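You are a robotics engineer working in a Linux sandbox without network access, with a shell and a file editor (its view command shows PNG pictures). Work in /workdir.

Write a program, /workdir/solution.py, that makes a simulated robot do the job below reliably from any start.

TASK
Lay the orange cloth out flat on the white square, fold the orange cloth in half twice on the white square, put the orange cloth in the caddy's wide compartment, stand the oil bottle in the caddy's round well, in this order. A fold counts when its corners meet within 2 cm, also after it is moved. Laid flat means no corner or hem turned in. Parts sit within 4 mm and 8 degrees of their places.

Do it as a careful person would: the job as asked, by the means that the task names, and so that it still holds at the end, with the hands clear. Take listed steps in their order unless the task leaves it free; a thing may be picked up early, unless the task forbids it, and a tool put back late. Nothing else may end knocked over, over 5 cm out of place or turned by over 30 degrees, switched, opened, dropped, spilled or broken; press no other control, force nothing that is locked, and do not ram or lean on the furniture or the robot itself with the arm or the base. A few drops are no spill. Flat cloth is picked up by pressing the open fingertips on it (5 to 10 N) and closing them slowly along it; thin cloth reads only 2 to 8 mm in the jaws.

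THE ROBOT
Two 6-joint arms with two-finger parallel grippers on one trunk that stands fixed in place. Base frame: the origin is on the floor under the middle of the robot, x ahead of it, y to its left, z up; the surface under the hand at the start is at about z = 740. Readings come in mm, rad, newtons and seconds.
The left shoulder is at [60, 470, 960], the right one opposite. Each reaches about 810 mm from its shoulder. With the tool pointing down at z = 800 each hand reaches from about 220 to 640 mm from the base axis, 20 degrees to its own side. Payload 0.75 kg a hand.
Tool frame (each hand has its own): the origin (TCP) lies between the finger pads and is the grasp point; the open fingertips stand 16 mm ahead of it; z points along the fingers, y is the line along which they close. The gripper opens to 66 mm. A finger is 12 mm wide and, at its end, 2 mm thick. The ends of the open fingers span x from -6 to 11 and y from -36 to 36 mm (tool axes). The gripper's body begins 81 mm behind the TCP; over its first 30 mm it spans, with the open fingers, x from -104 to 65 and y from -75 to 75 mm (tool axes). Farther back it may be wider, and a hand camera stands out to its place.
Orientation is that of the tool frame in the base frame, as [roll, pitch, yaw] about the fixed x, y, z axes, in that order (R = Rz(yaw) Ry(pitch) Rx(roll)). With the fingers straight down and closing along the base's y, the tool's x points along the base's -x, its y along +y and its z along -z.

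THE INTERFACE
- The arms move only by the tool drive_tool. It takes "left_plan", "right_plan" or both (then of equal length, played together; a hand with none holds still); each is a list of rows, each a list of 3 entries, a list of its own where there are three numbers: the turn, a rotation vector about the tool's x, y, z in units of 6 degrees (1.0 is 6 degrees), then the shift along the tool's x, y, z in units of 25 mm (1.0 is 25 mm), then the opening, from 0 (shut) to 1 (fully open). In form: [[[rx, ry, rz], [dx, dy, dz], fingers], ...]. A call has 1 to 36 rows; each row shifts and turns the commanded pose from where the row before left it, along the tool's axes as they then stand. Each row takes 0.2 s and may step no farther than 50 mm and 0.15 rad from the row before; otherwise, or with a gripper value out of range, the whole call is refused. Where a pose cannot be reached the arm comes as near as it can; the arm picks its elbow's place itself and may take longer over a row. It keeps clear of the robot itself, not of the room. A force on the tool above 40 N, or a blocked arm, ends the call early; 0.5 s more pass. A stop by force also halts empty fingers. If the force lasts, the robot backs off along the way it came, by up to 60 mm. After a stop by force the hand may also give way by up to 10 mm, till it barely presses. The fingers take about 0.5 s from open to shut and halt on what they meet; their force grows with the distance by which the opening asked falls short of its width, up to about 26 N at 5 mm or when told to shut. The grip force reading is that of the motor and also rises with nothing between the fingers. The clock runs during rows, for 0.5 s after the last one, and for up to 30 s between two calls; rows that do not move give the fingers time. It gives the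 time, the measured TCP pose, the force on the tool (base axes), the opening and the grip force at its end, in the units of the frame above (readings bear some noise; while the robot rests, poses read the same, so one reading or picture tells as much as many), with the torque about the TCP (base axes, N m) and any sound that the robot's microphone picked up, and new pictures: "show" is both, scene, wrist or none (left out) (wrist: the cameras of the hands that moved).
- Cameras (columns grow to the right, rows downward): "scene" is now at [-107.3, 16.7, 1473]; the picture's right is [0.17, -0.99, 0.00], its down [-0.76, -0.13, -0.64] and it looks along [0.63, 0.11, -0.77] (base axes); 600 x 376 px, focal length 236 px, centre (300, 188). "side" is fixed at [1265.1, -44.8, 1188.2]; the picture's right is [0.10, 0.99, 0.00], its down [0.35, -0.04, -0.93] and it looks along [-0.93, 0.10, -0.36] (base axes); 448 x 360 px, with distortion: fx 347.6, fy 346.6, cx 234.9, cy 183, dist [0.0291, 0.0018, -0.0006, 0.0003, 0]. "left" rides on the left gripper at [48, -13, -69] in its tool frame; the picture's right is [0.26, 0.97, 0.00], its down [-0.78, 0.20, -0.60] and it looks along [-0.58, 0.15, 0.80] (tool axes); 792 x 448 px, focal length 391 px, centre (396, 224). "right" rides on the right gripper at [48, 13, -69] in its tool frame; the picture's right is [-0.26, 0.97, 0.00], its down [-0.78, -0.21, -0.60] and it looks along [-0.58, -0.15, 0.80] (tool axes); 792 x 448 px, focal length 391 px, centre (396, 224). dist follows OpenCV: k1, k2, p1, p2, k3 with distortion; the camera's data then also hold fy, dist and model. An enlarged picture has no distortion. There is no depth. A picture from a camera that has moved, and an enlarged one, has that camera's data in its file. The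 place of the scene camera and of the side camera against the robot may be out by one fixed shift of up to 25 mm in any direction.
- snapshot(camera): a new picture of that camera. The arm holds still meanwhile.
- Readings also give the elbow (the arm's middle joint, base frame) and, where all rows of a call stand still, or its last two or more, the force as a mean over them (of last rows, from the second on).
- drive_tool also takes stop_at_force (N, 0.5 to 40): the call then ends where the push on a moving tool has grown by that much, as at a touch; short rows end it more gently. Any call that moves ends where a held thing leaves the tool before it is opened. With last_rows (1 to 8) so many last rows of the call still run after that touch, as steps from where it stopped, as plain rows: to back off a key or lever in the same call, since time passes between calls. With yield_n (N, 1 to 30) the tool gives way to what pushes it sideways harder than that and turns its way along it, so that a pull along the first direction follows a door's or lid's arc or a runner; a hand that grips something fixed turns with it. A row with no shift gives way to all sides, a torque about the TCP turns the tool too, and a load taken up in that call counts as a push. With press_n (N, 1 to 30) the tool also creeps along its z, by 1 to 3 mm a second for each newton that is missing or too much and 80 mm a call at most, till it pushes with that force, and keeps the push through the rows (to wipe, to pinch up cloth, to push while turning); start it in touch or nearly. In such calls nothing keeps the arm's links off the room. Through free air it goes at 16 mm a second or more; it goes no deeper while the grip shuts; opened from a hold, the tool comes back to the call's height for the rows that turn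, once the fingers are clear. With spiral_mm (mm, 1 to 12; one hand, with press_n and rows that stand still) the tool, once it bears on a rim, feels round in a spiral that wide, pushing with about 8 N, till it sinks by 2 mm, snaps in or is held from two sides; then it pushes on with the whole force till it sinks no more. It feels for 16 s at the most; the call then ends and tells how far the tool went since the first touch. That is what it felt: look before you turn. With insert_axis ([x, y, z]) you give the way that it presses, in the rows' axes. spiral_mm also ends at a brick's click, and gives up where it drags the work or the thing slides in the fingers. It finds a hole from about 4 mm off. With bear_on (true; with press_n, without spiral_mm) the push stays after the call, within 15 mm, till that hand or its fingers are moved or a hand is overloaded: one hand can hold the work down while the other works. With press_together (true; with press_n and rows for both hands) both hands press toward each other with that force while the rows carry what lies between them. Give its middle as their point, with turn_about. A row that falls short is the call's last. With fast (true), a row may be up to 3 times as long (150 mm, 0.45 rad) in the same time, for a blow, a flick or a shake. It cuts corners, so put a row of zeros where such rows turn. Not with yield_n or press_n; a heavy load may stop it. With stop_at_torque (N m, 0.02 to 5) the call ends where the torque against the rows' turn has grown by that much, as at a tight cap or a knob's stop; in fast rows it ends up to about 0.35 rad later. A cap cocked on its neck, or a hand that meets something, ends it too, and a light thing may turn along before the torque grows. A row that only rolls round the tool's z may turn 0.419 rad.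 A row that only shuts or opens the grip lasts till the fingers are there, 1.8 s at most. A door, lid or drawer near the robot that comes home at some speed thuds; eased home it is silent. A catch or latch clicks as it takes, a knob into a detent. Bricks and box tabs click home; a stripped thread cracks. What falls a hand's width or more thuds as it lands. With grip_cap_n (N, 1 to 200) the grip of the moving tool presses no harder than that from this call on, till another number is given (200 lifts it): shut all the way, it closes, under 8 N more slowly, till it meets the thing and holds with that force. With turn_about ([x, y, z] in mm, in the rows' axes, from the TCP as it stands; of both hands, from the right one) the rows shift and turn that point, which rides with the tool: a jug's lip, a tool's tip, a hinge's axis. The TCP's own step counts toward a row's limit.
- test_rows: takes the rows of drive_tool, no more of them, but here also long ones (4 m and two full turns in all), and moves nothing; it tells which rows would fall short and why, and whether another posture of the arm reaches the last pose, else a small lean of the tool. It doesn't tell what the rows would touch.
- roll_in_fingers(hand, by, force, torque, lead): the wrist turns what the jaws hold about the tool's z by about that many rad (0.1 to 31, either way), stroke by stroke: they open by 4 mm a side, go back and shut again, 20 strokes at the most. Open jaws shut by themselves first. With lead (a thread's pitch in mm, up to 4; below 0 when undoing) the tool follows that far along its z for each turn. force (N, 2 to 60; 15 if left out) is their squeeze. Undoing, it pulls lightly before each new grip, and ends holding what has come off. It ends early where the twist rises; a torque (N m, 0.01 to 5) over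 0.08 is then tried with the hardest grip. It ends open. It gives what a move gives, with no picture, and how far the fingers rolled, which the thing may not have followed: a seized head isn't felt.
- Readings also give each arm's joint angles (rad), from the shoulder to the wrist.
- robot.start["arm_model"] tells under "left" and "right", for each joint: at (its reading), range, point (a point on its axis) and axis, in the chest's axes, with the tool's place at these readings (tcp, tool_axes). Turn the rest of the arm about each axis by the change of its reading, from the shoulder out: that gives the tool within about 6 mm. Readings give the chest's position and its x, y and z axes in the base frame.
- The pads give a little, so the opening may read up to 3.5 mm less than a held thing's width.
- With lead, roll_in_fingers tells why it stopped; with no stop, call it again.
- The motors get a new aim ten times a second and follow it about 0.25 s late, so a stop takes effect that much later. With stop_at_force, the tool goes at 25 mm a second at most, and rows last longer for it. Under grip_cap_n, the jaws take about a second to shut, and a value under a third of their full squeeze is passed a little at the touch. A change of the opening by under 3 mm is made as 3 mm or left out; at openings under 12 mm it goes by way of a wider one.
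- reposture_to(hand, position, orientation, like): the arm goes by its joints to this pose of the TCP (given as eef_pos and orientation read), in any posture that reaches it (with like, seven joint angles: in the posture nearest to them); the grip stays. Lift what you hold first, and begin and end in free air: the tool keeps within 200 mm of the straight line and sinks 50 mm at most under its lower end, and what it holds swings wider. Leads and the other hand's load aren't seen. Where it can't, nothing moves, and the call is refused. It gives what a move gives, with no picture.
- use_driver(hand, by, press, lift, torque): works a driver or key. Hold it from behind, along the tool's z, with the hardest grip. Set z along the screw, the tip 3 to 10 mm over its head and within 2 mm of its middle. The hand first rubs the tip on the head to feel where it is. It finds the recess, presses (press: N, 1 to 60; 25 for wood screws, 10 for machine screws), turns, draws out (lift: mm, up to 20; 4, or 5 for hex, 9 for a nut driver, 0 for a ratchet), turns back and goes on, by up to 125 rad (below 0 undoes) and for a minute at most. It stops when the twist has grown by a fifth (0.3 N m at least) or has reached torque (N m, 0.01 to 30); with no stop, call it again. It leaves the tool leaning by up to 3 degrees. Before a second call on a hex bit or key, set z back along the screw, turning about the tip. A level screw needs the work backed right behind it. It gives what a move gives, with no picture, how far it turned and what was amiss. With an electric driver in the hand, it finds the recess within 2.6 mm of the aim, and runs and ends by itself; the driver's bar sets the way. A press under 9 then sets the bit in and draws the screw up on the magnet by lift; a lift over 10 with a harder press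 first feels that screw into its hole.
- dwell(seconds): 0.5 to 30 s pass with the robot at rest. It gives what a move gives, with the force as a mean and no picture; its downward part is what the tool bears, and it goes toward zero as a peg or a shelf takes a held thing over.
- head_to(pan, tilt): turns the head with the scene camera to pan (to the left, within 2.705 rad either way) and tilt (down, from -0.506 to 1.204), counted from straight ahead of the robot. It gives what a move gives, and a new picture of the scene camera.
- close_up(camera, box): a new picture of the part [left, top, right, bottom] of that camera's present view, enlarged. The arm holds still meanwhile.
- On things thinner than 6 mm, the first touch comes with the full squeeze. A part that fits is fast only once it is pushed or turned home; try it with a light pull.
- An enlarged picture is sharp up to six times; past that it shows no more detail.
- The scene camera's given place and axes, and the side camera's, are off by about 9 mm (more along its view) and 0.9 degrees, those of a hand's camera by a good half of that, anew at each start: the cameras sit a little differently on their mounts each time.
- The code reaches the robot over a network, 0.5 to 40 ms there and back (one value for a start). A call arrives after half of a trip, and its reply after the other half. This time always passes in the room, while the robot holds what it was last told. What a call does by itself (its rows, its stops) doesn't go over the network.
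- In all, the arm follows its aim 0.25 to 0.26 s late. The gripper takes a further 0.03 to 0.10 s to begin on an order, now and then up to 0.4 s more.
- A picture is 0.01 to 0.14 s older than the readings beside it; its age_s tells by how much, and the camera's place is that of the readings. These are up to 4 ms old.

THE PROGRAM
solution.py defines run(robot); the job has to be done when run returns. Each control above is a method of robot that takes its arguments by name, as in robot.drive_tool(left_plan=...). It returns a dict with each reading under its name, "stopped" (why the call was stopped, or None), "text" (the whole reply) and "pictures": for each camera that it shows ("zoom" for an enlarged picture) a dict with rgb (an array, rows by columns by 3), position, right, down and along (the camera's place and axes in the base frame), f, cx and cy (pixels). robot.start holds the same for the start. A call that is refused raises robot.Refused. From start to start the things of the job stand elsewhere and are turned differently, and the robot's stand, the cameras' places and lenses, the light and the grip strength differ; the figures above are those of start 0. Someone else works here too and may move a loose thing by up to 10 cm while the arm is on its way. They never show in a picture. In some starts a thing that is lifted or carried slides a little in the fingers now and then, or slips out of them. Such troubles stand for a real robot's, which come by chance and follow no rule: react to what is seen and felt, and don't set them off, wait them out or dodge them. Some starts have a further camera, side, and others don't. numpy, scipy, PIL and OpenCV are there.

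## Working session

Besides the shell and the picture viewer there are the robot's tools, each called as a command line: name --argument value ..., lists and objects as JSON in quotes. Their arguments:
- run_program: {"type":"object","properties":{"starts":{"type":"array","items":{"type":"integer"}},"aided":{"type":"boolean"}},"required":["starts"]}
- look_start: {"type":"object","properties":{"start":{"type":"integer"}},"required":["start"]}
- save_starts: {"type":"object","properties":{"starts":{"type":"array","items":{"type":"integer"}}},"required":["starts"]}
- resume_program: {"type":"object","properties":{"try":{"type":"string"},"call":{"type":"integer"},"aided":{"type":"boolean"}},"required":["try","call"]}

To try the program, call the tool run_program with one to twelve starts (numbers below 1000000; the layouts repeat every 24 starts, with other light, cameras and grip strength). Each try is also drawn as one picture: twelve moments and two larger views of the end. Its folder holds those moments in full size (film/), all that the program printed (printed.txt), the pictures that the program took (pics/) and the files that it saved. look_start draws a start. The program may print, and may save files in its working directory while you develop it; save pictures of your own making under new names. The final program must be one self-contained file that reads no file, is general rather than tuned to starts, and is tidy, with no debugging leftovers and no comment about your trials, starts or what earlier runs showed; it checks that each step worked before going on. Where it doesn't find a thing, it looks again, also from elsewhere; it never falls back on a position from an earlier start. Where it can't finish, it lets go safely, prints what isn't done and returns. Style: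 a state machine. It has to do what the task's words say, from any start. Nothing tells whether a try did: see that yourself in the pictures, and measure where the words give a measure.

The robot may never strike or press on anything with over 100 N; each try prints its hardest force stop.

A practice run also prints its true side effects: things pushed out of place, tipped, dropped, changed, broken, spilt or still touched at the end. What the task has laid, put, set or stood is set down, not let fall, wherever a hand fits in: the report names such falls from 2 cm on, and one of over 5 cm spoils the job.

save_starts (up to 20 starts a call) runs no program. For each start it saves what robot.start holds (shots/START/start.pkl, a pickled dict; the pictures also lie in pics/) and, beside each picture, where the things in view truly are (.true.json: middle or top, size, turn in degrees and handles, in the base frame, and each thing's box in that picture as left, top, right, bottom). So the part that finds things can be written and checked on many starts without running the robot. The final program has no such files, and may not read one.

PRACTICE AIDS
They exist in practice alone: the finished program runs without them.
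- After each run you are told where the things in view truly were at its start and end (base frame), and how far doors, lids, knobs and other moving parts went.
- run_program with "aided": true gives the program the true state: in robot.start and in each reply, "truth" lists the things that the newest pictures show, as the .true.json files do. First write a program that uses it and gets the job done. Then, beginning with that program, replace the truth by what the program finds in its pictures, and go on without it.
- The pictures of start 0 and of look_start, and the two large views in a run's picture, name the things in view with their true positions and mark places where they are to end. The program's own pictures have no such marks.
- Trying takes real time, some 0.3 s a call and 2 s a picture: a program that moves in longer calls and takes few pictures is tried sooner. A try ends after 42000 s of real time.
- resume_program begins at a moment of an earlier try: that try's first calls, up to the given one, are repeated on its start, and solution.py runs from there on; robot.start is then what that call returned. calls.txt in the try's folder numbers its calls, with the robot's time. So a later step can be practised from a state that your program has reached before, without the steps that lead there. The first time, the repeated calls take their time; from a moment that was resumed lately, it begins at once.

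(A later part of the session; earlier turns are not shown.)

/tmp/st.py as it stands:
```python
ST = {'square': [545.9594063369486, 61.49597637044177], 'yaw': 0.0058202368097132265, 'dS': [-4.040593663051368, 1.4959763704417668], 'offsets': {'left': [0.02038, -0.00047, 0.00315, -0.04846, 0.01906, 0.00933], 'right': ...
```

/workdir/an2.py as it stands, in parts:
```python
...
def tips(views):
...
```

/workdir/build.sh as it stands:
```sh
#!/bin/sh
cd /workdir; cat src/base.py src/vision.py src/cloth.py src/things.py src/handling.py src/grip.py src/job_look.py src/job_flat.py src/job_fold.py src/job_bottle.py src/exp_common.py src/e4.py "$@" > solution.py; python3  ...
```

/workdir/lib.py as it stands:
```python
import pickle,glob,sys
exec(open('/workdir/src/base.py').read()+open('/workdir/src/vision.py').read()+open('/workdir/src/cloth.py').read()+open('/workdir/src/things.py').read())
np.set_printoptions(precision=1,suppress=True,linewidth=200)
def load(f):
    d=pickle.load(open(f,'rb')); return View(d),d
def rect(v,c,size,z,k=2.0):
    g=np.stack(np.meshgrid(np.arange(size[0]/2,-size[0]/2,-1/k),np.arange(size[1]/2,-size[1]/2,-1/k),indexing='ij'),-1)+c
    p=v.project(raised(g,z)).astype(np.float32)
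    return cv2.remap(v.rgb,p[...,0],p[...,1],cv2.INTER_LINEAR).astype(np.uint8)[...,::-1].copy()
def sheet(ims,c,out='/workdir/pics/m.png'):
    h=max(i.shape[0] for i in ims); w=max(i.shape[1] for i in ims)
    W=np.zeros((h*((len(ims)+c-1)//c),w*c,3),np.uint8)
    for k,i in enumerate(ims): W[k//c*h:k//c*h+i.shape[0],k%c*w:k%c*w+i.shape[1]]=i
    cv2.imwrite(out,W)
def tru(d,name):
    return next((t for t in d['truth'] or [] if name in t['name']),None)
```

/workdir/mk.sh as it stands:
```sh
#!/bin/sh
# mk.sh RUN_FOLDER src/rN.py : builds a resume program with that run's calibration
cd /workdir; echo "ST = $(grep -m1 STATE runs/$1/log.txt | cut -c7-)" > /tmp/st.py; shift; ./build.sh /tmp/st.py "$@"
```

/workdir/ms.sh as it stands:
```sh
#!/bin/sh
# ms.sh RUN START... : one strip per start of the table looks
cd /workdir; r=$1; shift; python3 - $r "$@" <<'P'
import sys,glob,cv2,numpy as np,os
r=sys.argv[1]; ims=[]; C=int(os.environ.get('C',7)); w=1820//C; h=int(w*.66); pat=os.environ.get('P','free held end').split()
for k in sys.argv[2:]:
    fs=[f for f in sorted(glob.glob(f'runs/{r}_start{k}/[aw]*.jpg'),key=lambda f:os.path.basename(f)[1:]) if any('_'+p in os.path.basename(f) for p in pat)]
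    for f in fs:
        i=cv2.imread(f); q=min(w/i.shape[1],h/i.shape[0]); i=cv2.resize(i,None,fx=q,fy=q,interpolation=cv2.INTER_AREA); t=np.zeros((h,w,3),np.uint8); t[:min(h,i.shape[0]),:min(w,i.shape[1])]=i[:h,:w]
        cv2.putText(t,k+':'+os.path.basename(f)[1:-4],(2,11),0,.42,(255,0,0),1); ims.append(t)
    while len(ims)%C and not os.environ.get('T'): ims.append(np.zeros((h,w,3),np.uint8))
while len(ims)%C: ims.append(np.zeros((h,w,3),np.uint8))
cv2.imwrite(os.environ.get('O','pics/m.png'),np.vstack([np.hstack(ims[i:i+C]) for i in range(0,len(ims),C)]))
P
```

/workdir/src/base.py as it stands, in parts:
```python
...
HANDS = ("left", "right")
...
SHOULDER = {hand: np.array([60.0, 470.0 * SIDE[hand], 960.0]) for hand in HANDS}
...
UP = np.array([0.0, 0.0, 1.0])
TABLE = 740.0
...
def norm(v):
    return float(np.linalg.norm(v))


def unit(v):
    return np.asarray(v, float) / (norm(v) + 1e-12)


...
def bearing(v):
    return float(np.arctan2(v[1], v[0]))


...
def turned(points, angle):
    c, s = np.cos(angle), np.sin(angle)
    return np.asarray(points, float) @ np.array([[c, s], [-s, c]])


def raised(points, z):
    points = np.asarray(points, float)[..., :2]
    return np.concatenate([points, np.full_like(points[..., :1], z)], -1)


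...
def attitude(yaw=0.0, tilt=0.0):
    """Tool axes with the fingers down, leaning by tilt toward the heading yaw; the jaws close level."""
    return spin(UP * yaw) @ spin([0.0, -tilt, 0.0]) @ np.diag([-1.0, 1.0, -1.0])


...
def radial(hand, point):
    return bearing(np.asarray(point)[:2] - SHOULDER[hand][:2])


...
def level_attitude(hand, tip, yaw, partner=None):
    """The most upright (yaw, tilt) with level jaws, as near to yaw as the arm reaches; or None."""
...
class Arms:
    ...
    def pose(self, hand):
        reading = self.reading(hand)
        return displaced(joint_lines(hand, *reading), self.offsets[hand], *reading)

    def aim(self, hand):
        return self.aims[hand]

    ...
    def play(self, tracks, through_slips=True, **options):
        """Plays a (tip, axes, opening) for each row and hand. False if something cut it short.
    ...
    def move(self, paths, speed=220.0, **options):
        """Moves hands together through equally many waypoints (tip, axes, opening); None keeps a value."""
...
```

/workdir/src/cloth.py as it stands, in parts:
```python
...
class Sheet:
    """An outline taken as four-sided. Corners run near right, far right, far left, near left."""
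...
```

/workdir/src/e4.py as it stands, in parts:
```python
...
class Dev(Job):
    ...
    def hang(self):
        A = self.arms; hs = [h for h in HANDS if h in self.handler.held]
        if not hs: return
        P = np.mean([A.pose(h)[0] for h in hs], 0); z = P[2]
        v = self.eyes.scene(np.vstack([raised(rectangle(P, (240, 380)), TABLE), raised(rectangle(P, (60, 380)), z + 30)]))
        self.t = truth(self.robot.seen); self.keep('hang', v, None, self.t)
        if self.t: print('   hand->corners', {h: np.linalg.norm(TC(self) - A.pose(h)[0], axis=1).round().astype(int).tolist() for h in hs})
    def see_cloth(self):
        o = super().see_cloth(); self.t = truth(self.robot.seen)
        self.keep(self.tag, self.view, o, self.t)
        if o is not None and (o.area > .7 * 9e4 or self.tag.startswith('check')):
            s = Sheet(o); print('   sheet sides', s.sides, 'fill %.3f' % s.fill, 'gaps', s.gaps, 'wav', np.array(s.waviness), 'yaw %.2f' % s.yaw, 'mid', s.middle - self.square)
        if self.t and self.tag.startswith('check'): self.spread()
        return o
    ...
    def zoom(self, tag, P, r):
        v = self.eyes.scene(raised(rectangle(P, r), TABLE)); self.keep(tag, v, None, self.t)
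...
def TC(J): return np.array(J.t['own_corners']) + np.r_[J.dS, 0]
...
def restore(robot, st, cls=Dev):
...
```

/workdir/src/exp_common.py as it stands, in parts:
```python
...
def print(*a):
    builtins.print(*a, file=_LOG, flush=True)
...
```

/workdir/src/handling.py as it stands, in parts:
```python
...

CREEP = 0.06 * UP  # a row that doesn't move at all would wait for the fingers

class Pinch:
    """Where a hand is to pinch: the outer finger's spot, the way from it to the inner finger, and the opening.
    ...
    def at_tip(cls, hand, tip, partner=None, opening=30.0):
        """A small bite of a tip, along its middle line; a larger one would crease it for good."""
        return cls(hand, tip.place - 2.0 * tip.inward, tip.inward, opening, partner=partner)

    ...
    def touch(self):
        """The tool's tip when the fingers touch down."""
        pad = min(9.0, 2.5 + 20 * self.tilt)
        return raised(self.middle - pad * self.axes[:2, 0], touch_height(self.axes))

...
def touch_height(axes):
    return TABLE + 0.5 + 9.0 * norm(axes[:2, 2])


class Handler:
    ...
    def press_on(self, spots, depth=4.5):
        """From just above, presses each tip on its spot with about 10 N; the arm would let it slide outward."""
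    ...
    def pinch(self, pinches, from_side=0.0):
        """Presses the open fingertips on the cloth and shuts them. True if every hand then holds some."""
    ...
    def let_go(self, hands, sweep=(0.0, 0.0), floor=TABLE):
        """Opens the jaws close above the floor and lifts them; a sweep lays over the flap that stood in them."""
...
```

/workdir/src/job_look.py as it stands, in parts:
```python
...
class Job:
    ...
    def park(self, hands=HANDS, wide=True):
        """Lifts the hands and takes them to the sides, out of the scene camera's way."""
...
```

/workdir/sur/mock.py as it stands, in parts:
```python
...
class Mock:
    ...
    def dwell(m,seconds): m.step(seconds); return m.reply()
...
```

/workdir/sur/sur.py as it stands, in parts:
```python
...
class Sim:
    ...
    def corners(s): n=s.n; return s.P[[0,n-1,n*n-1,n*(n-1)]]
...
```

View /workdir/pics/m.png

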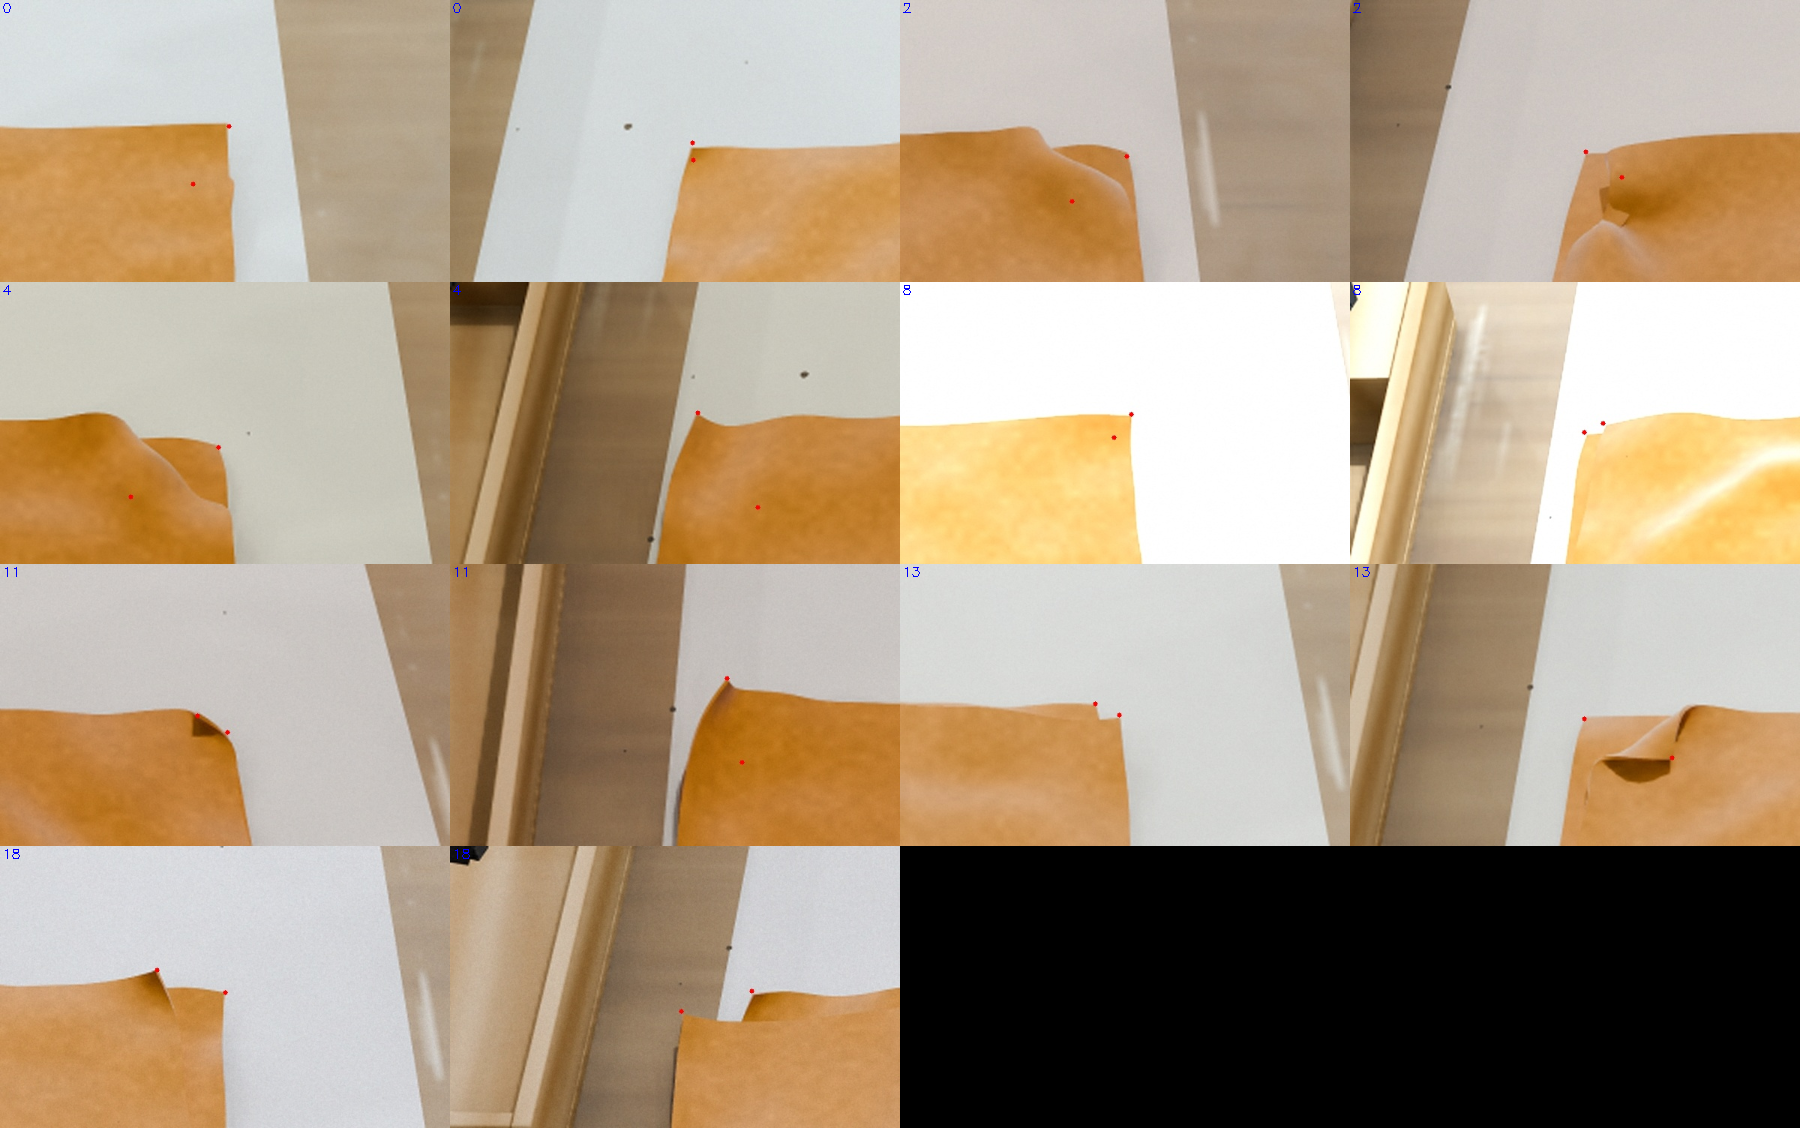

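```bash
cd /workdir
sed -i 's/^CREEP = 0.06 \* UP/CREEP = 0.15 * UP/' src/handling.py
cat > src/r14.py <<'E'
def look(J, tag, zooms=()):
    J.tag = tag; J.park(wide=False); J.see_cloth(); sh = Sheet(J.cloth); C = TC(J)
    near = [C[np.argmin(np.linalg.norm(C[:, :2] - c, axis=1))] for c in sh.corners]
    print('CORNERS', tag, [(int(norm(t[:2] - c)), int(t[2] - 741)) for t, c in zip(near, sh.corners)])
    for k in zooms: J.zoom(tag + '_z%d' % k, sh.corners[k], (90, 130))
    return sh
def bis(sh, k): return unit(unit(sh.corners[(k + 1) % 4] - sh.corners[k]) + unit(sh.corners[k - 1] - sh.corners[k]))
def iron(J, sh, ks, depth=56.):
    A, H = J.arms, J.handler; ps = []
    for hand, k in ks.items():
        b = bis(sh, k); ps.append(Pinch(hand, sh.corners[k] + (depth - 14) * b, b, 14., True))
    A.move({p.hand: [(p.touch() + 70 * UP, p.axes, 14.), (p.touch() + 30 * UP,), (p.touch() + 12 * UP,)] for p in ps})
    H.press_on({p.hand: p.touch() for p in ps}, 3.5)
    A.play({p.hand: [(A.aim(p.hand)[0] - raised(p.line, 0) * (w - 14) / 2, p.axes, w) for w in np.linspace(14, 66, 10)[1:].tolist() + [66]] for p in ps})
    A.move({p.hand: [(A.aim(p.hand)[0] + 50 * UP,)] for p in ps}, speed=110)
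def updown(J, ps, h=60):
    A, H = J.arms, J.handler
    H.pinch(ps); t = {p.hand: A.pose(p.hand)[0] for p in ps}
    A.move({p.hand: [(t[p.hand] + raised(20 * unit(J.cloth.middle - p.middle), h),)] for p in ps}); J.hang()
    A.move({p.hand: [(t[p.hand] + raised(-5 * unit(J.cloth.middle - p.middle), 6),)] for p in ps}, speed=120)
    H.let_go([p.hand for p in ps])
def run(robot):
    J = restore(robot, ST); A, H = J.arms, J.handler
    sh = look(J, 'first', (0, 1, 2, 3))
    iron(J, sh, dict(left=3, right=0)); sh = look(J, 'ironnear', (0, 3))
    iron(J, sh, dict(left=2, right=1)); sh = look(J, 'ironfar', (1, 2))
    updown(J, [Pinch.at_tip('left', sh.tips[2]), Pinch.at_tip('right', sh.tips[1])]); sh = look(J, 'tippinch', (1, 2))
    iron(J, sh, dict(left=2, right=1)); sh = look(J, 'ironfar2', (1, 2))
    ps = []
    for hand, k in dict(left=3, right=0).items():
        b = bis(sh, k); c = turned(b, np.pi / 2); ps.append(Pinch(hand, sh.corners[k] + 22 * b - 22 * c, c, 44., True))
    updown(J, ps); sh = look(J, 'across', (0, 3))
    iron(J, sh, dict(left=3, right=0)); sh = look(J, 'ironnear2', (0, 3))
E
./mk.sh 018_start0 src/r14.py; sed -n 60,70p runs/018_start0/calls.txt | cut -c1-120
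```

```text
60 89.3 s close_up
61 93.0 s drive_tool
62 96.2 s drive_tool
63 100.2 s drive_tool
64 100.2 s close_up
65 100.3 s close_up
66 103.3 s drive_tool
67 104.0 s drive_tool
68 104.7 s drive_tool
69 105.5 s drive_tool
70 107.1 s drive_tool
```

resume_program --try "018_start0" --call 65 --aided true

```text
start 0: the program ran to its end; ended at 178 s after 72 calls; force stops 0; side effects: none; picture: runs/019_start0/film.png
truly, at the start (base frame, mm): orange cloth middle [434.0, -340.0, 761.0], its own corners [[487.0, -353.0, 741.0], [456.0, -250.0, 741.0], [454.0, -362.0, 773.0], [384.0, -446.0, 742.0]], 22% lying open; white square top [450.0, 60.0, 740.0], turned -90.0 degrees; caddy's wide compartment top [425.0, 390.0, 746.0], turned -90.0 degrees; brown oil bottle middle [402.0, 564.0, 797.0], turned -81.0 degrees; wooden care caddy middle [450.0, 390.0, 760.0], turned -90.0 degrees
truly, at the end (base frame, mm): orange cloth middle [402.0, 84.0, 741.0], its own corners [[555.0, -63.0, 750.0], [555.0, 225.0, 749.0], [245.0, 231.0, 748.0], [247.0, -54.0, 752.0]], 100% lying open; white square top [450.0, 60.0, 740.0], turned -90.0 degrees; caddy's wide compartment top [425.0, 390.0, 746.0], turned -90.0 degrees; brown oil bottle middle [402.0, 564.0, 797.0], turned -81.0 degrees; wooden care caddy middle [450.0, 390.0, 760.0], turned -90.0 degrees
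```

```bash
cd /workdir; grep -v '_z[0-9]' runs/019_start0/log.txt | grep -v 'hover\|pinch<' | cut -c1-190; python3 - <<'E'
from lib import *
import os
ims=[]
for f in sorted(glob.glob(f'runs/019_start0/a*_z*.jpg')):
    i=cv2.imread(f); i=cv2.resize(i,(450,int(450*i.shape[0]/i.shape[1]))); cv2.putText(i,os.path.basename(f),(2,12),0,.45,(255,0,0),1); ims.append(i)
sheet(ims,4)
E
```

```text
LOOK 1 first area 1.01 [[591, -104, 746], [595, 189, 749], [288, 191, 745], [290, -82, 749]] (0.98, 750.0) real 555
   sheet sides [310.7 297.9 314.2 284.6] fill 0.998 gaps [8.1 0.5 5.6 3. ] wav [0.9 4.2 0.9 5.5] yaw -0.02 mid [ -9.  -12.2]
CORNERS first [(13, 8), (2, 5), (9, 8), (0, 4)]
  iron<<module>            t=106.2 | l [325.6 158.8 753.4] lag[0.4 0.4 0.9] Fz4 w13.7 | r [321.4 -54.7 753.7] lag[ 0.5 -0.7  1.2] Fz4 w15.4
  press_on<iron            t=107.7 | l [325.9 158.8 741.5] lag[ 2.3 -1.4  4.5] Fz13 w14.1 | r [321.6 -55.  741.4] lag[2.  1.1 4.4] Fz10 w12.9
  iron<<module>            t=110.3 | l [308.1 171.5 742.4] lag[ 2.8 -7.1  5.4] Fz1 w65.4 | r [303.1 -68.9 742.3] lag[2.3 5.2 5.3] Fz-2 w65.4
  iron<<module>            t=111.5 | l [304.8 178.2 785.6] lag[-0.5 -0.5 -1.4] Fz-6 w65.9 | r [300.7 -74.  785.7] lag[-0.1  0.1 -1.3] Fz-6 w65.7
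LOOK 6 ironnear area 1.03 [[558, -87, 747], [563, 204, 749], [255, 217, 744], [251, -67, 753]] (1.0, 753.0) real 602
   sheet sides [310.9 295.2 318.2 295.4] fill 0.995 gaps [11.1  0.7  5.3  2.5] wav [1.9 4.5 1.2 3.1] yaw -0.03 mid [-43.1   5.2]
CORNERS ironnear [(12, 12), (0, 6), (8, 8), (2, 3)]
  iron<<module>            t=118.1 | l [537.9 179.  752.1] lag[-3.3  2.1 -0.4] Fz4 w14.4 | r [532.9 -40.1 757. ] lag[-1.9  1.8  2.2] Fz3 w14.1
  press_on<iron            t=119.2 | l [540.9 177.  741. ] lag[ 1.7 -1.2  4. ] Fz3 w14.4 | r [533.  -39.8 743.7] lag[0.1 3.7 4.3] Fz-2 w14.1
  iron<<module>            t=121.7 | l [554.2 182.8 741.2] lag[ -3.9 -13.2   4.2] Fz5 w65.2 | r [547.7 -55.3 744. ] lag[-3.   7.2  4.7] Fz5 w65.7
  iron<<module>            t=122.8 | l [559.5 197.8 783.6] lag[ 1.4  1.8 -3.4] Fz-6 w65.5 | r [551.6 -63.8 788.5] lag[ 0.9 -1.3 -0.8] Fz-6 w65.9
LOOK 9 ironfar area 1.03 [[582, -87, 746], [580, 206, 749], [271, 210, 744], [274, -77, 753]] (0.99, 753.0) real 634
   sheet sides [310.8 295.  314.7 295.8] fill 0.999 gaps [9.8 0.8 0.3 3.8] wav [0.8 2.  1.  0.9] yaw -0.00 mid [-24.7   1.5]
CORNERS ironfar [(10, 12), (1, 5), (3, 8), (3, 3)]
  PINCH [('l', [579.0, 205.0], 'yaw -0.80 tilt 0.04 askew 0.00 op 30', 5), ('r', [580.0, -74.0], 'yaw 0.85 tilt 0.38 askew 0.00 op 30', 3)]
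  press_on<shut_on         t=127.8 | l [581.  200.7 741.7] lag[ 2.2 -2.9  5.4] Fz-2 w30.2 | r [585.1 -66.9 744.9] lag[1.6 2.5 5.6] Fz-4 w29.4
  shut_on<pinch            t=129.7 | l [572.4 193.1 741.6] lag[ 4.4 -0.1  6.2] Fz1 w2.5 | r [577.2 -60.3 746.6] lag[ 4.9 -0.8  8.3] Fz-0 w2.7
  updown<<module>          t=130.7 | l [558.1 179.3 800.8] lag[ 0.3 -0.2 -0.8] Fz-6 w2.5 | r [562.3 -47.4 806.7] lag[-0.2 -0.8  0.1] Fz-6 w1.9
LOOK 12 hang None [[557, -51, 810], [551, 178, 810], [276, 212, 744], [278, -74, 753]] (0.92, 815.0) real 660
   hand->corners {'left': [227, 10, 285, 375], 'right': [3, 229, 390, 285]}
  updown<<module>          t=131.8 | l [572.8 192.  748.1] lag[-3.2 -4.5  0.6] Fz3 w2.7 | r [575.9 -60.8 753.4] lag[-5.   2.8  0.8] Fz3 w1.9
LOOK 13 tippinch area 1.02 [[581, -78, 752], [579, 202, 749], [276, 212, 744], [278, -74, 753]] (0.98, 753.0) real 676
   sheet sides [311.2 295.6 312.5 296.5] fill 0.996 gaps [10.6  5.2  5.6  3.8] wav [1.2 2.3 1.4 0.5] yaw -0.00 mid [-20.4   2.9]
CORNERS tippinch [(11, 12), (8, 11), (10, 8), (2, 3)]
  iron<<module>            t=137.7 | l [554.8 175.7 751.8] lag[-3.1 -1.2 -0.7] Fz4 w13.9 | r [557.9 -41.  755.6] lag[-3.7  0.7 -0. ] Fz4 w13.7
  press_on<iron            t=138.7 | l [556.5 175.  740.8] lag[ 0.7 -3.1  3.8] Fz1 w13.9 | r [558.9 -40.6 744.5] lag[-0.7  2.8  4.3] Fz-3 w13.7
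  iron<<module>            t=141.3 | l [573.4 188.5 741. ] lag[-0.8 -8.   4. ] Fz6 w65.9 | r [576.7 -59.  744.5] lag[-1.3  2.7  4.3] Fz4 w65.9
  iron<<module>            t=142.4 | l [575.2 196.7 786.4] lag[ 0.9  0.3 -0.6] Fz-5 w65.9 | r [577.  -61.8 789.8] lag[-1.  -0.  -0.4] Fz-7 w65.9
LOOK 16 ironfar2 area 1.03 [[603, -79, 750], [599, 211, 749], [289, 211, 745], [297, -77, 753]] (1.0, 753.0) real 707
   sheet sides [312.3 294.7 313.2 297.5] fill 1.000 gaps [10.4  0.9  0.1  4.3] wav [1.1 1.2 0.8 0.8] yaw 0.02 mid [-4.   4.7]
CORNERS ironfar2 [(10, 12), (2, 9), (3, 8), (2, 4)]
  PINCH [('l', [307.0, 199.0], 'yaw -0.77 tilt 0.00 askew 0.00 op 44', 29), ('r', [313.0, -67.0], 'yaw 0.81 tilt 0.00 askew 0.00 op 44', 26)]
  press_on<shut_on         t=150.5 | l [310.7 195.4 741.4] lag[ 3.  -3.2  5.4] Fz20 w42.4 | r [316.6 -64.3 741.7] lag[2.5 3.3 5.7] Fz12 w35.0
  shut_on<pinch            t=158.4 | l [309.  190.3 741.4] lag[ 1.3 -8.3  6.5] Fz14 w2.3 | r [314.2 -61.4 741.9] lag[0.1 6.2 7. ] Fz10 w8.6
  updown<<module>          t=159.3 | l [322.9 176.  800. ] lag[-0.9 -0.9 -1.5] Fz-6 w2.1 | r [329.4 -48.3 800.5] lag[ 0.9 -0.9 -1.5] Fz-7 w8.2
LOOK 19 hang None [[586, -85, 750], [583, 206, 749], [304, 187, 818], [314, -54, 811]] (0.88, 818.0) real 780
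   hand->corners {'left': [375, 272, 27, 227], 'right': [268, 369, 240, 15]}
  updown<<module>          t=160.6 | l [304.8 190.4 748.6] lag[-0.5 -3.3  1.1] Fz3 w2.1 | r [309.4 -62.6 751.5] lag[-1.3  2.3  3.6] Fz6 w8.4
LOOK 20 across area 0.99 [[583, -87, 750], [583, 204, 749], [280, 205, 757], [276, -69, 754]] (0.96, 757.0) real 796
   sheet sides [313.3 301.  296.  285.5] fill 0.994 gaps [12.9  3.6  3.5  0. ] wav [1.4 1.4 1.9 0.6] yaw -0.01 mid [-15.8   0.2]
CORNERS across [(13, 13), (5, 9), (6, 8), (9, 16)]
  iron<<module>            t=168.4 | l [327.6 169.6 752.7] lag[0.8 0.2 0.2] Fz5 w13.5 | r [312.8 -43.5 753.2] lag[-0.8  0.3  0.7] Fz4 w15.0
  press_on<iron            t=169.8 | l [327.7 169.9 741.3] lag[ 2.6 -1.4  4.3] Fz16 w13.9 | r [312.9 -43.1 741.7] lag[0.5 2.8 4.7] Fz11 w12.9
  iron<<module>            t=172.3 | l [310.5 184.5 742.2] lag[ 3.5 -5.4  5.2] Fz2 w65.5 | r [297.3 -61.3 741.7] lag[4.  2.2 4.7] Fz-3 w65.7
  iron<<module>            t=173.5 | l [306.9 190.9 785.3] lag[-0.2  1.  -1.7] Fz-6 w65.9 | r [294.1 -64.7 785.5] lag[ 0.9 -1.2 -1.5] Fz-7 w65.5
LOOK 23 ironnear2 area 1.02 [[555, -63, 750], [555, 225, 749], [245, 231, 748], [247, -54, 752]] (1.0, 752.0) real 837
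   sheet sides [311.1 293.9 310.3 296.6] fill 0.999 gaps [9.9 2.6 0.5 0.4] wav [2.6 1.2 1.2 1.5] yaw -0.00 mid [-47.5  22.4]
CORNERS ironnear2 [(10, 11), (4, 9), (4, 8), (2, 7)]
```

View /workdir/pics/m.png

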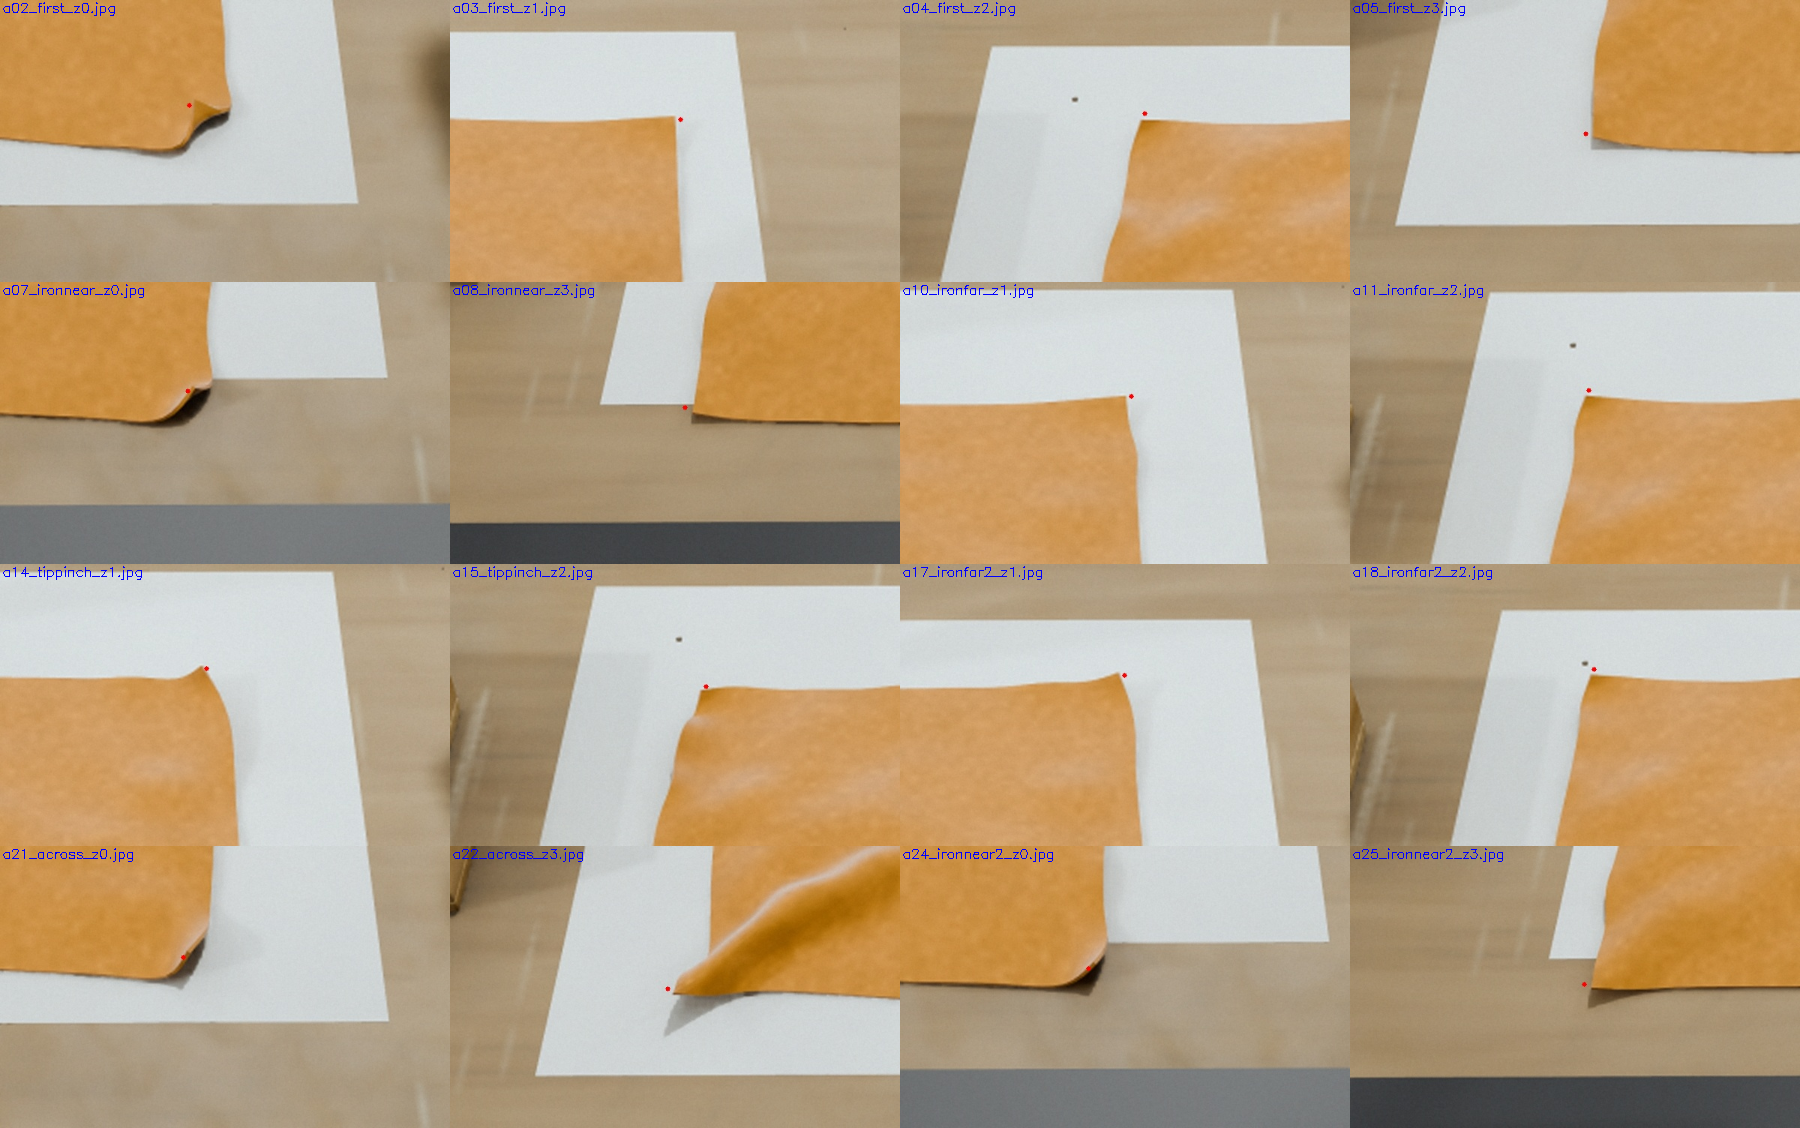

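```bash
cd /workdir
for s in 0 1 2 4 5 8 10 11 13 15 18 20; do echo "=== $s"; awk '/^## take_tip/{p=1} /^## take_tail|^## survey/{p=0} p&&/PINCH/{printf "%s ", $0} p&&/shut_on<pinch/{printf "%s ", $NF} p&&/hand->/{print $0}' runs/018_start$s/log.txt | sed "s/PINCH \[('r', //; s/hand->corners//; s/'right'://" | cut -c1-170; done
```

```text
=== 0
  [468.0, -256.0], 'yaw 0.58 tilt 0.00 askew 0.00 op 30', 1)] w3.4     { [269, 47, 252, 373]}
  [357.0, -47.0], 'yaw 0.11 tilt 0.00 askew 0.00 op 30', 3)] w1.7     { [192, 364, 282, 3]}
  [335.0, 74.0], 'yaw 0.90 tilt 0.16 askew 0.00 op 30', 119)] w2.9     { [133, 130, 329, 321]}
  [392.0, -61.0], 'yaw -0.18 tilt 0.00 askew 0.00 op 30', 2)] w1.7     { [406, 281, 11, 269]}
=== 1
  [420.0, -319.0], 'yaw 0.31 tilt 0.00 askew 0.00 op 30', 2)] w2.2     { [228, 44, 249, 336]}
  [428.0, -49.0], 'yaw 0.06 tilt 0.00 askew 0.00 op 30', 1)] w1.8     { [299, 404, 248, 5]}
  [599.0, -68.0], 'yaw 1.14 tilt 0.58 askew 0.00 op 30', 86)] w1.8     { [59, 193, 368, 312]}
  [374.0, -33.0], 'yaw -0.40 tilt 0.00 askew 0.00 op 30', 6)] w7.0     { [410, 285, 5, 280]}
  [455.0, -10.0], 'yaw 1.68 tilt 0.30 askew 0.00 op 30', 7)] w2.9     { [262, 374, 282, 15]}
  [392.0, -37.0], 'yaw 0.43 tilt 0.00 askew 0.00 op 30', 21)] w2.4     { [278, 24, 240, 376]}
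=== 2
  [550.0, -247.0], 'yaw 0.45 tilt 0.00 askew 0.00 op 30', 2)] w2.9     { [260, 4, 287, 407]}
  [422.0, -28.0], 'yaw 1.81 tilt 0.06 askew 0.00 op 30', 1)] w1.6     { [10, 270, 426, 301]}
=== 4
  [458.0, -240.0], 'yaw 0.47 tilt 0.00 askew 0.00 op 30', 35)] w3.6     { [259, 50, 218, 342]}
  [376.0, -100.0], 'yaw 0.85 tilt 0.00 askew 0.00 op 30', 4)] w2.0     { [294, 395, 249, 10]}
  [483.0, -98.0], 'yaw 0.35 tilt 0.00 askew 0.00 op 30', 84)] w0.8 w2.8     { [356, 294, 82, 145]}
  [327.0, -50.0], 'yaw -0.07 tilt 0.00 askew 0.00 op 30', 7)] w0.0 w1.0 
=== 5
  [522.0, -205.0], 'yaw 0.23 tilt 0.00 askew 0.00 op 30', 0)] w0.0 w0.0   PINCH [('r', [593.0, -343.0], 'yaw 1.14 tilt 0.00 askew 0.00 op 38', 34)] w0.0 w0.0   PINCH [('r
  [398.0, -101.0], 'yaw 0.27 tilt 0.00 askew 0.00 op 30', 47)] w0.0 w3.5     { [287, 318, 142, 46]}
  [402.0, -55.0], 'yaw 0.28 tilt 0.00 askew 0.00 op 30', 2)] w1.5     { [250, 6, 293, 405]}
=== 8
  [428.0, -336.0], 'yaw 0.34 tilt 0.00 askew 0.00 op 30', 2)] w4.3     { [246, 36, 249, 347]}
  [378.0, -102.0], 'yaw 0.93 tilt 0.00 askew 0.00 op 30', 0)] w2.6     { [299, 406, 256, 6]}
=== 10
  [525.0, -284.0], 'yaw 0.43 tilt 0.00 askew 0.00 op 30', 2)] w3.5     { [127, 49, 245, 286]}
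  [393.0, -121.0], 'yaw 0.11 tilt 0.00 askew 0.00 op 30', 4)] w2.4     { [276, 407, 282, 9]}
  [419.0, -49.0], 'yaw 1.81 tilt 0.00 askew 0.00 op 30', 0)] w0.0 w0.0   PINCH [('r', [668.0, -177.0], 'yaw 0.74 tilt 0.52 askew 0.00 op 38', 24)] w0.0 w0.0   PINCH [('r'
=== 11
  [504.0, -311.0], 'yaw 0.61 tilt 0.00 askew 0.00 op 30', 3)] w1.8     { [262, 4, 300, 411]}
  [437.0, -119.0], 'yaw -0.34 tilt 0.00 askew 0.00 op 30', 74)] w3.4     { [302, 355, 192, 60]}
  [423.0, -149.0], 'yaw 0.29 tilt 0.00 askew 0.00 op 30', 8)] w2.2     { [259, 23, 269, 377]}
  [354.0, -182.0], 'yaw 0.98 tilt 0.00 askew 0.00 op 30', 17)] w4.6     { [182, 334, 291, 79]}
  [300.0, -205.0], 'yaw 0.49 tilt 0.00 askew 0.00 op 30', 30)] w2.9     { [260, 28, 257, 371]}
  [422.0, -121.0], 'yaw 0.01 tilt 0.00 askew 0.00 op 30', 1)] w2.8     { [275, 396, 279, 2]}
=== 13
  [471.0, -263.0], 'yaw 0.58 tilt 0.00 askew 0.00 op 30', 2)] w4.3     { [245, 46, 260, 364]}
  [447.0, -31.0], 'yaw -0.09 tilt 0.08 askew 0.00 op 30', 0)] w2.0     { [270, 397, 275, 10]}
  [366.0, -60.0], 'yaw 0.08 tilt 0.00 askew 0.00 op 30', 25)] w2.0     { [83, 84, 195, 321]}
  [437.0, -78.0], 'yaw -0.07 tilt 0.00 askew 0.00 op 30', 25)] w3.0     { [246, 379, 276, 15]}
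  [415.0, -102.0], 'yaw -0.17 tilt 0.00 askew 0.00 op 30', 39)] w3.6     { [40, 70, 296, 278]}
  [400.0, -92.0], 'yaw -0.26 tilt 0.00 askew 0.00 op 30', 1)] w0.0 w0.0   PINCH [('r', [513.0, -332.0], 'yaw 1.46 tilt 0.00 askew 0.00 op 38', 12)] w1.7     { [276, 23, 2
=== 15
  [444.0, -253.0], 'yaw 0.82 tilt 0.00 askew 0.00 op 30', 0)] w2.7     { [249, 25, 279, 388]}
  [532.0, -138.0], 'yaw 0.82 tilt 0.02 askew 0.00 op 30', 7)] w1.9     { [252, 17, 289, 390]}
=== 18
  [536.0, -238.0], 'yaw 0.63 tilt 0.00 askew 0.00 op 30', 26)] w3.1     { [262, 32, 228, 350]}
  [434.0, -50.0], 'yaw 0.62 tilt 0.00 askew 0.00 op 30', 1)] w1.9     { [297, 398, 250, 27]}
  [487.0, -53.0], 'yaw 1.68 tilt 0.26 askew 0.00 op 30', 0)] w1.7     { [427, 302, 9, 289]}
=== 20
  [549.0, -262.0], 'yaw 0.34 tilt 0.00 askew 0.00 op 30', 8)] w0.0 w1.9     { [247, 8, 302, 403]}
  [570.0, -48.0], 'yaw 0.26 tilt 0.58 askew 0.61 op 30', 77)] w1.7     { [311, 100, 183, 340]}
  [415.0, -53.0], 'yaw -0.14 tilt 0.00 askew 0.00 op 30', 2)] w2.5     { [290, 382, 253, 12]}
  [417.0, -15.0], 'yaw 1.80 tilt 0.10 askew 0.00 op 30', 2)] w2.1     { [420, 291, 13, 254]}
  [551.0, -10.0], 'yaw 0.39 tilt 0.64 askew 0.75 op 30', 118)] w0.2 w0.0   PINCH [('r', [584.0, -96.0], 'yaw 0.70 tilt 0.32 askew 0.00 op 38', 1)] w2.5     { [408, 297, 1
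```

```bash
cd /workdir && P="take_tip take_tail take_apex survey" C=10 T=1 ./ms.sh 018 5 11 13 20
```

```text
(no output)
```

View /workdir/pics/m.png

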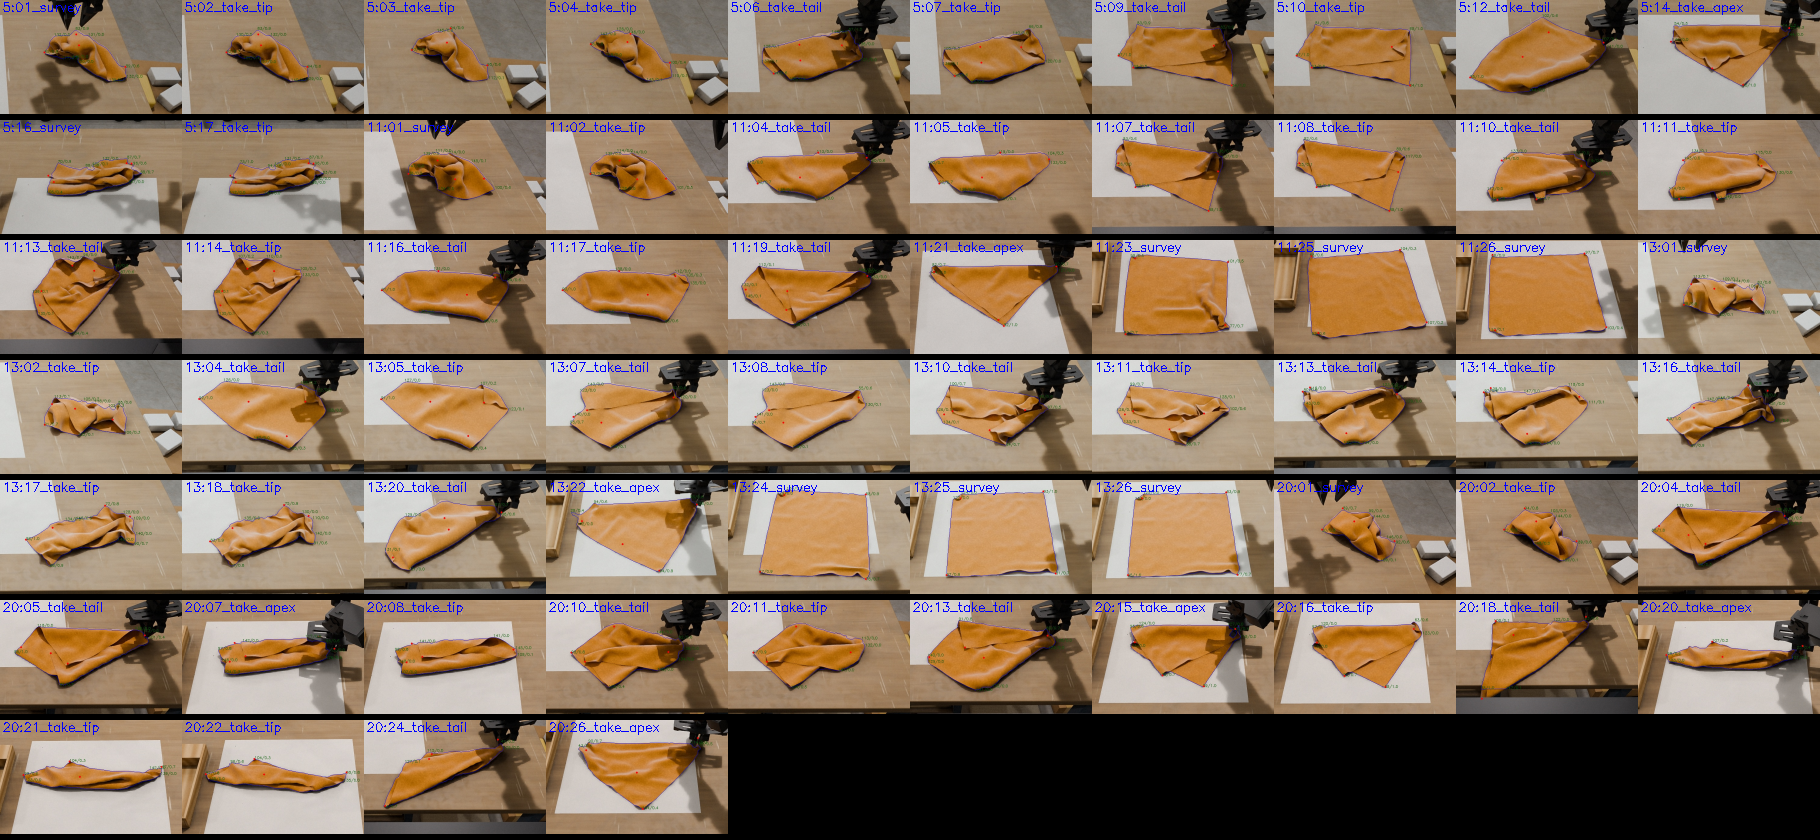

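```bash
cd /workdir && python3 - <<'E'
s=open('src/r14.py').read()
open('src/x1.py','w').write(s[:s.index('def run(')]+'''
def stance_for(hand, P, yaw, partner):
    return attitude(*level_attitude(hand, raised(P, TABLE), yaw, partner))
def pin(J, hand, P, partner, depth=7.):
    A, H = J.arms, J.handler; ax = stance_for(hand, P, radial(hand, P), partner); s = raised(P, touch_height(ax))
    A.move({hand: [(s + 70 * UP, ax, 14.), (s + 30 * UP,), (s + 12 * UP,)]}); H.press_on({hand: s}, depth)
def up(J, hands): J.arms.move({h: [(J.arms.aim(h)[0] + 50 * UP,)] for h in hands}, speed=110)
def stroke(J, hand, a, b, partner, depth=3., wait=0, speed=35):
    A, H = J.arms, J.handler; ax = stance_for(hand, max(a, b, key=lambda p: norm(p - SHOULDER[hand][:2])), bearing(b - a) + np.pi / 2, partner); s = raised(a, touch_height(ax))
    A.move({hand: [(s + 70 * UP, ax, 0.), (s + 30 * UP,), (s + 12 * UP,)]}); H.press_on({hand: s}, depth)
    A.move({hand: [(A.aim(hand)[0] + raised(b - a, 0),)]}, speed=speed)
    if wait: A.last = J.robot.dwell(seconds=wait)
''')
E
cat > src/r15.py <<'E'
def run(robot):
    J = restore(robot, ST); A, H = J.arms, J.handler
    sh = look(J, 'first'); c = sh.corners[0]; b = bis(sh, 0)
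    pin(J, 'left', c + 250 * b, c); stroke(J, 'right', c + 55 * b, c - 10 * b, c + 250 * b); up(J, HANDS)
    sh = look(J, 'iron', (0,)); c = sh.corners[0]; b = bis(sh, 0)
    pin(J, 'left', c + 250 * b, c); stroke(J, 'right', c + 45 * b, c + 5 * b, c + 250 * b, wait=8); J.zoom('on_z0', c, (90, 130)); up(J, HANDS)
    sh = look(J, 'dwell', (0,)); c = sh.corners[3]; b = bis(sh, 3)
    p = Pinch('left', c + 3 * b, b, 46.); H.pinch([p]); H.let_go(['left'])
    sh = look(J, 'hook', (3,))
    pin(J, 'right', c + 250 * b, c); stroke(J, 'left', c + 75 * b, c - 10 * b, c + 250 * b); up(J, HANDS)
    sh = look(J, 'hookiron', (3,))
E
./mk.sh 018_start0 src/x1.py src/r15.py; cat > zs.sh <<'E'
#!/bin/sh
cd /workdir; python3 - "$@" <<'P'
from lib import *
import os
ims=[]; W=int(os.environ.get('W',450))
for r in sys.argv[1:]:
  for f in sorted(glob.glob(f'runs/{r}*/a*{os.environ.get("P","_z")}*.jpg')):
    i=cv2.imread(f); q=min(W/i.shape[1],.66*W/i.shape[0]); i=cv2.resize(i,None,fx=q,fy=q,interpolation=cv2.INTER_AREA); cv2.putText(i,f[5:8]+f[14:].replace('/',' ')[:-4],(2,12),0,.45,(255,0,0),1); ims.append(i)
sheet(ims,min(len(ims),1800//W))
P
E
chmod +x zs.sh
```

```text
(no output)
```

resume_program --try "018_start0" --call 65 --aided true

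```text
start 0: the program ran to its end; ended at 174 s after 45 calls; force stops 0; side effects: none; picture: runs/020_start0/film.png
truly, at the start (base frame, mm): orange cloth middle [434.0, -340.0, 761.0], its own corners [[487.0, -353.0, 741.0], [456.0, -250.0, 741.0], [454.0, -362.0, 773.0], [384.0, -446.0, 742.0]], 22% lying open; white square top [450.0, 60.0, 740.0], turned -90.0 degrees; caddy's wide compartment top [425.0, 390.0, 746.0], turned -90.0 degrees; brown oil bottle middle [402.0, 564.0, 797.0], turned -81.0 degrees; wooden care caddy middle [450.0, 390.0, 760.0], turned -90.0 degrees
truly, at the end (base frame, mm): orange cloth middle [377.0, 93.0, 742.0], its own corners [[528.0, -57.0, 747.0], [530.0, 233.0, 749.0], [225.0, 235.0, 741.0], [225.0, -48.0, 753.0]], 98% lying open; white square top [450.0, 60.0, 740.0], turned -90.0 degrees; caddy's wide compartment top [425.0, 390.0, 746.0], turned -90.0 degrees; brown oil bottle middle [402.0, 564.0, 797.0], turned -81.0 degrees; wooden care caddy middle [450.0, 390.0, 760.0], turned -90.0 degrees
```

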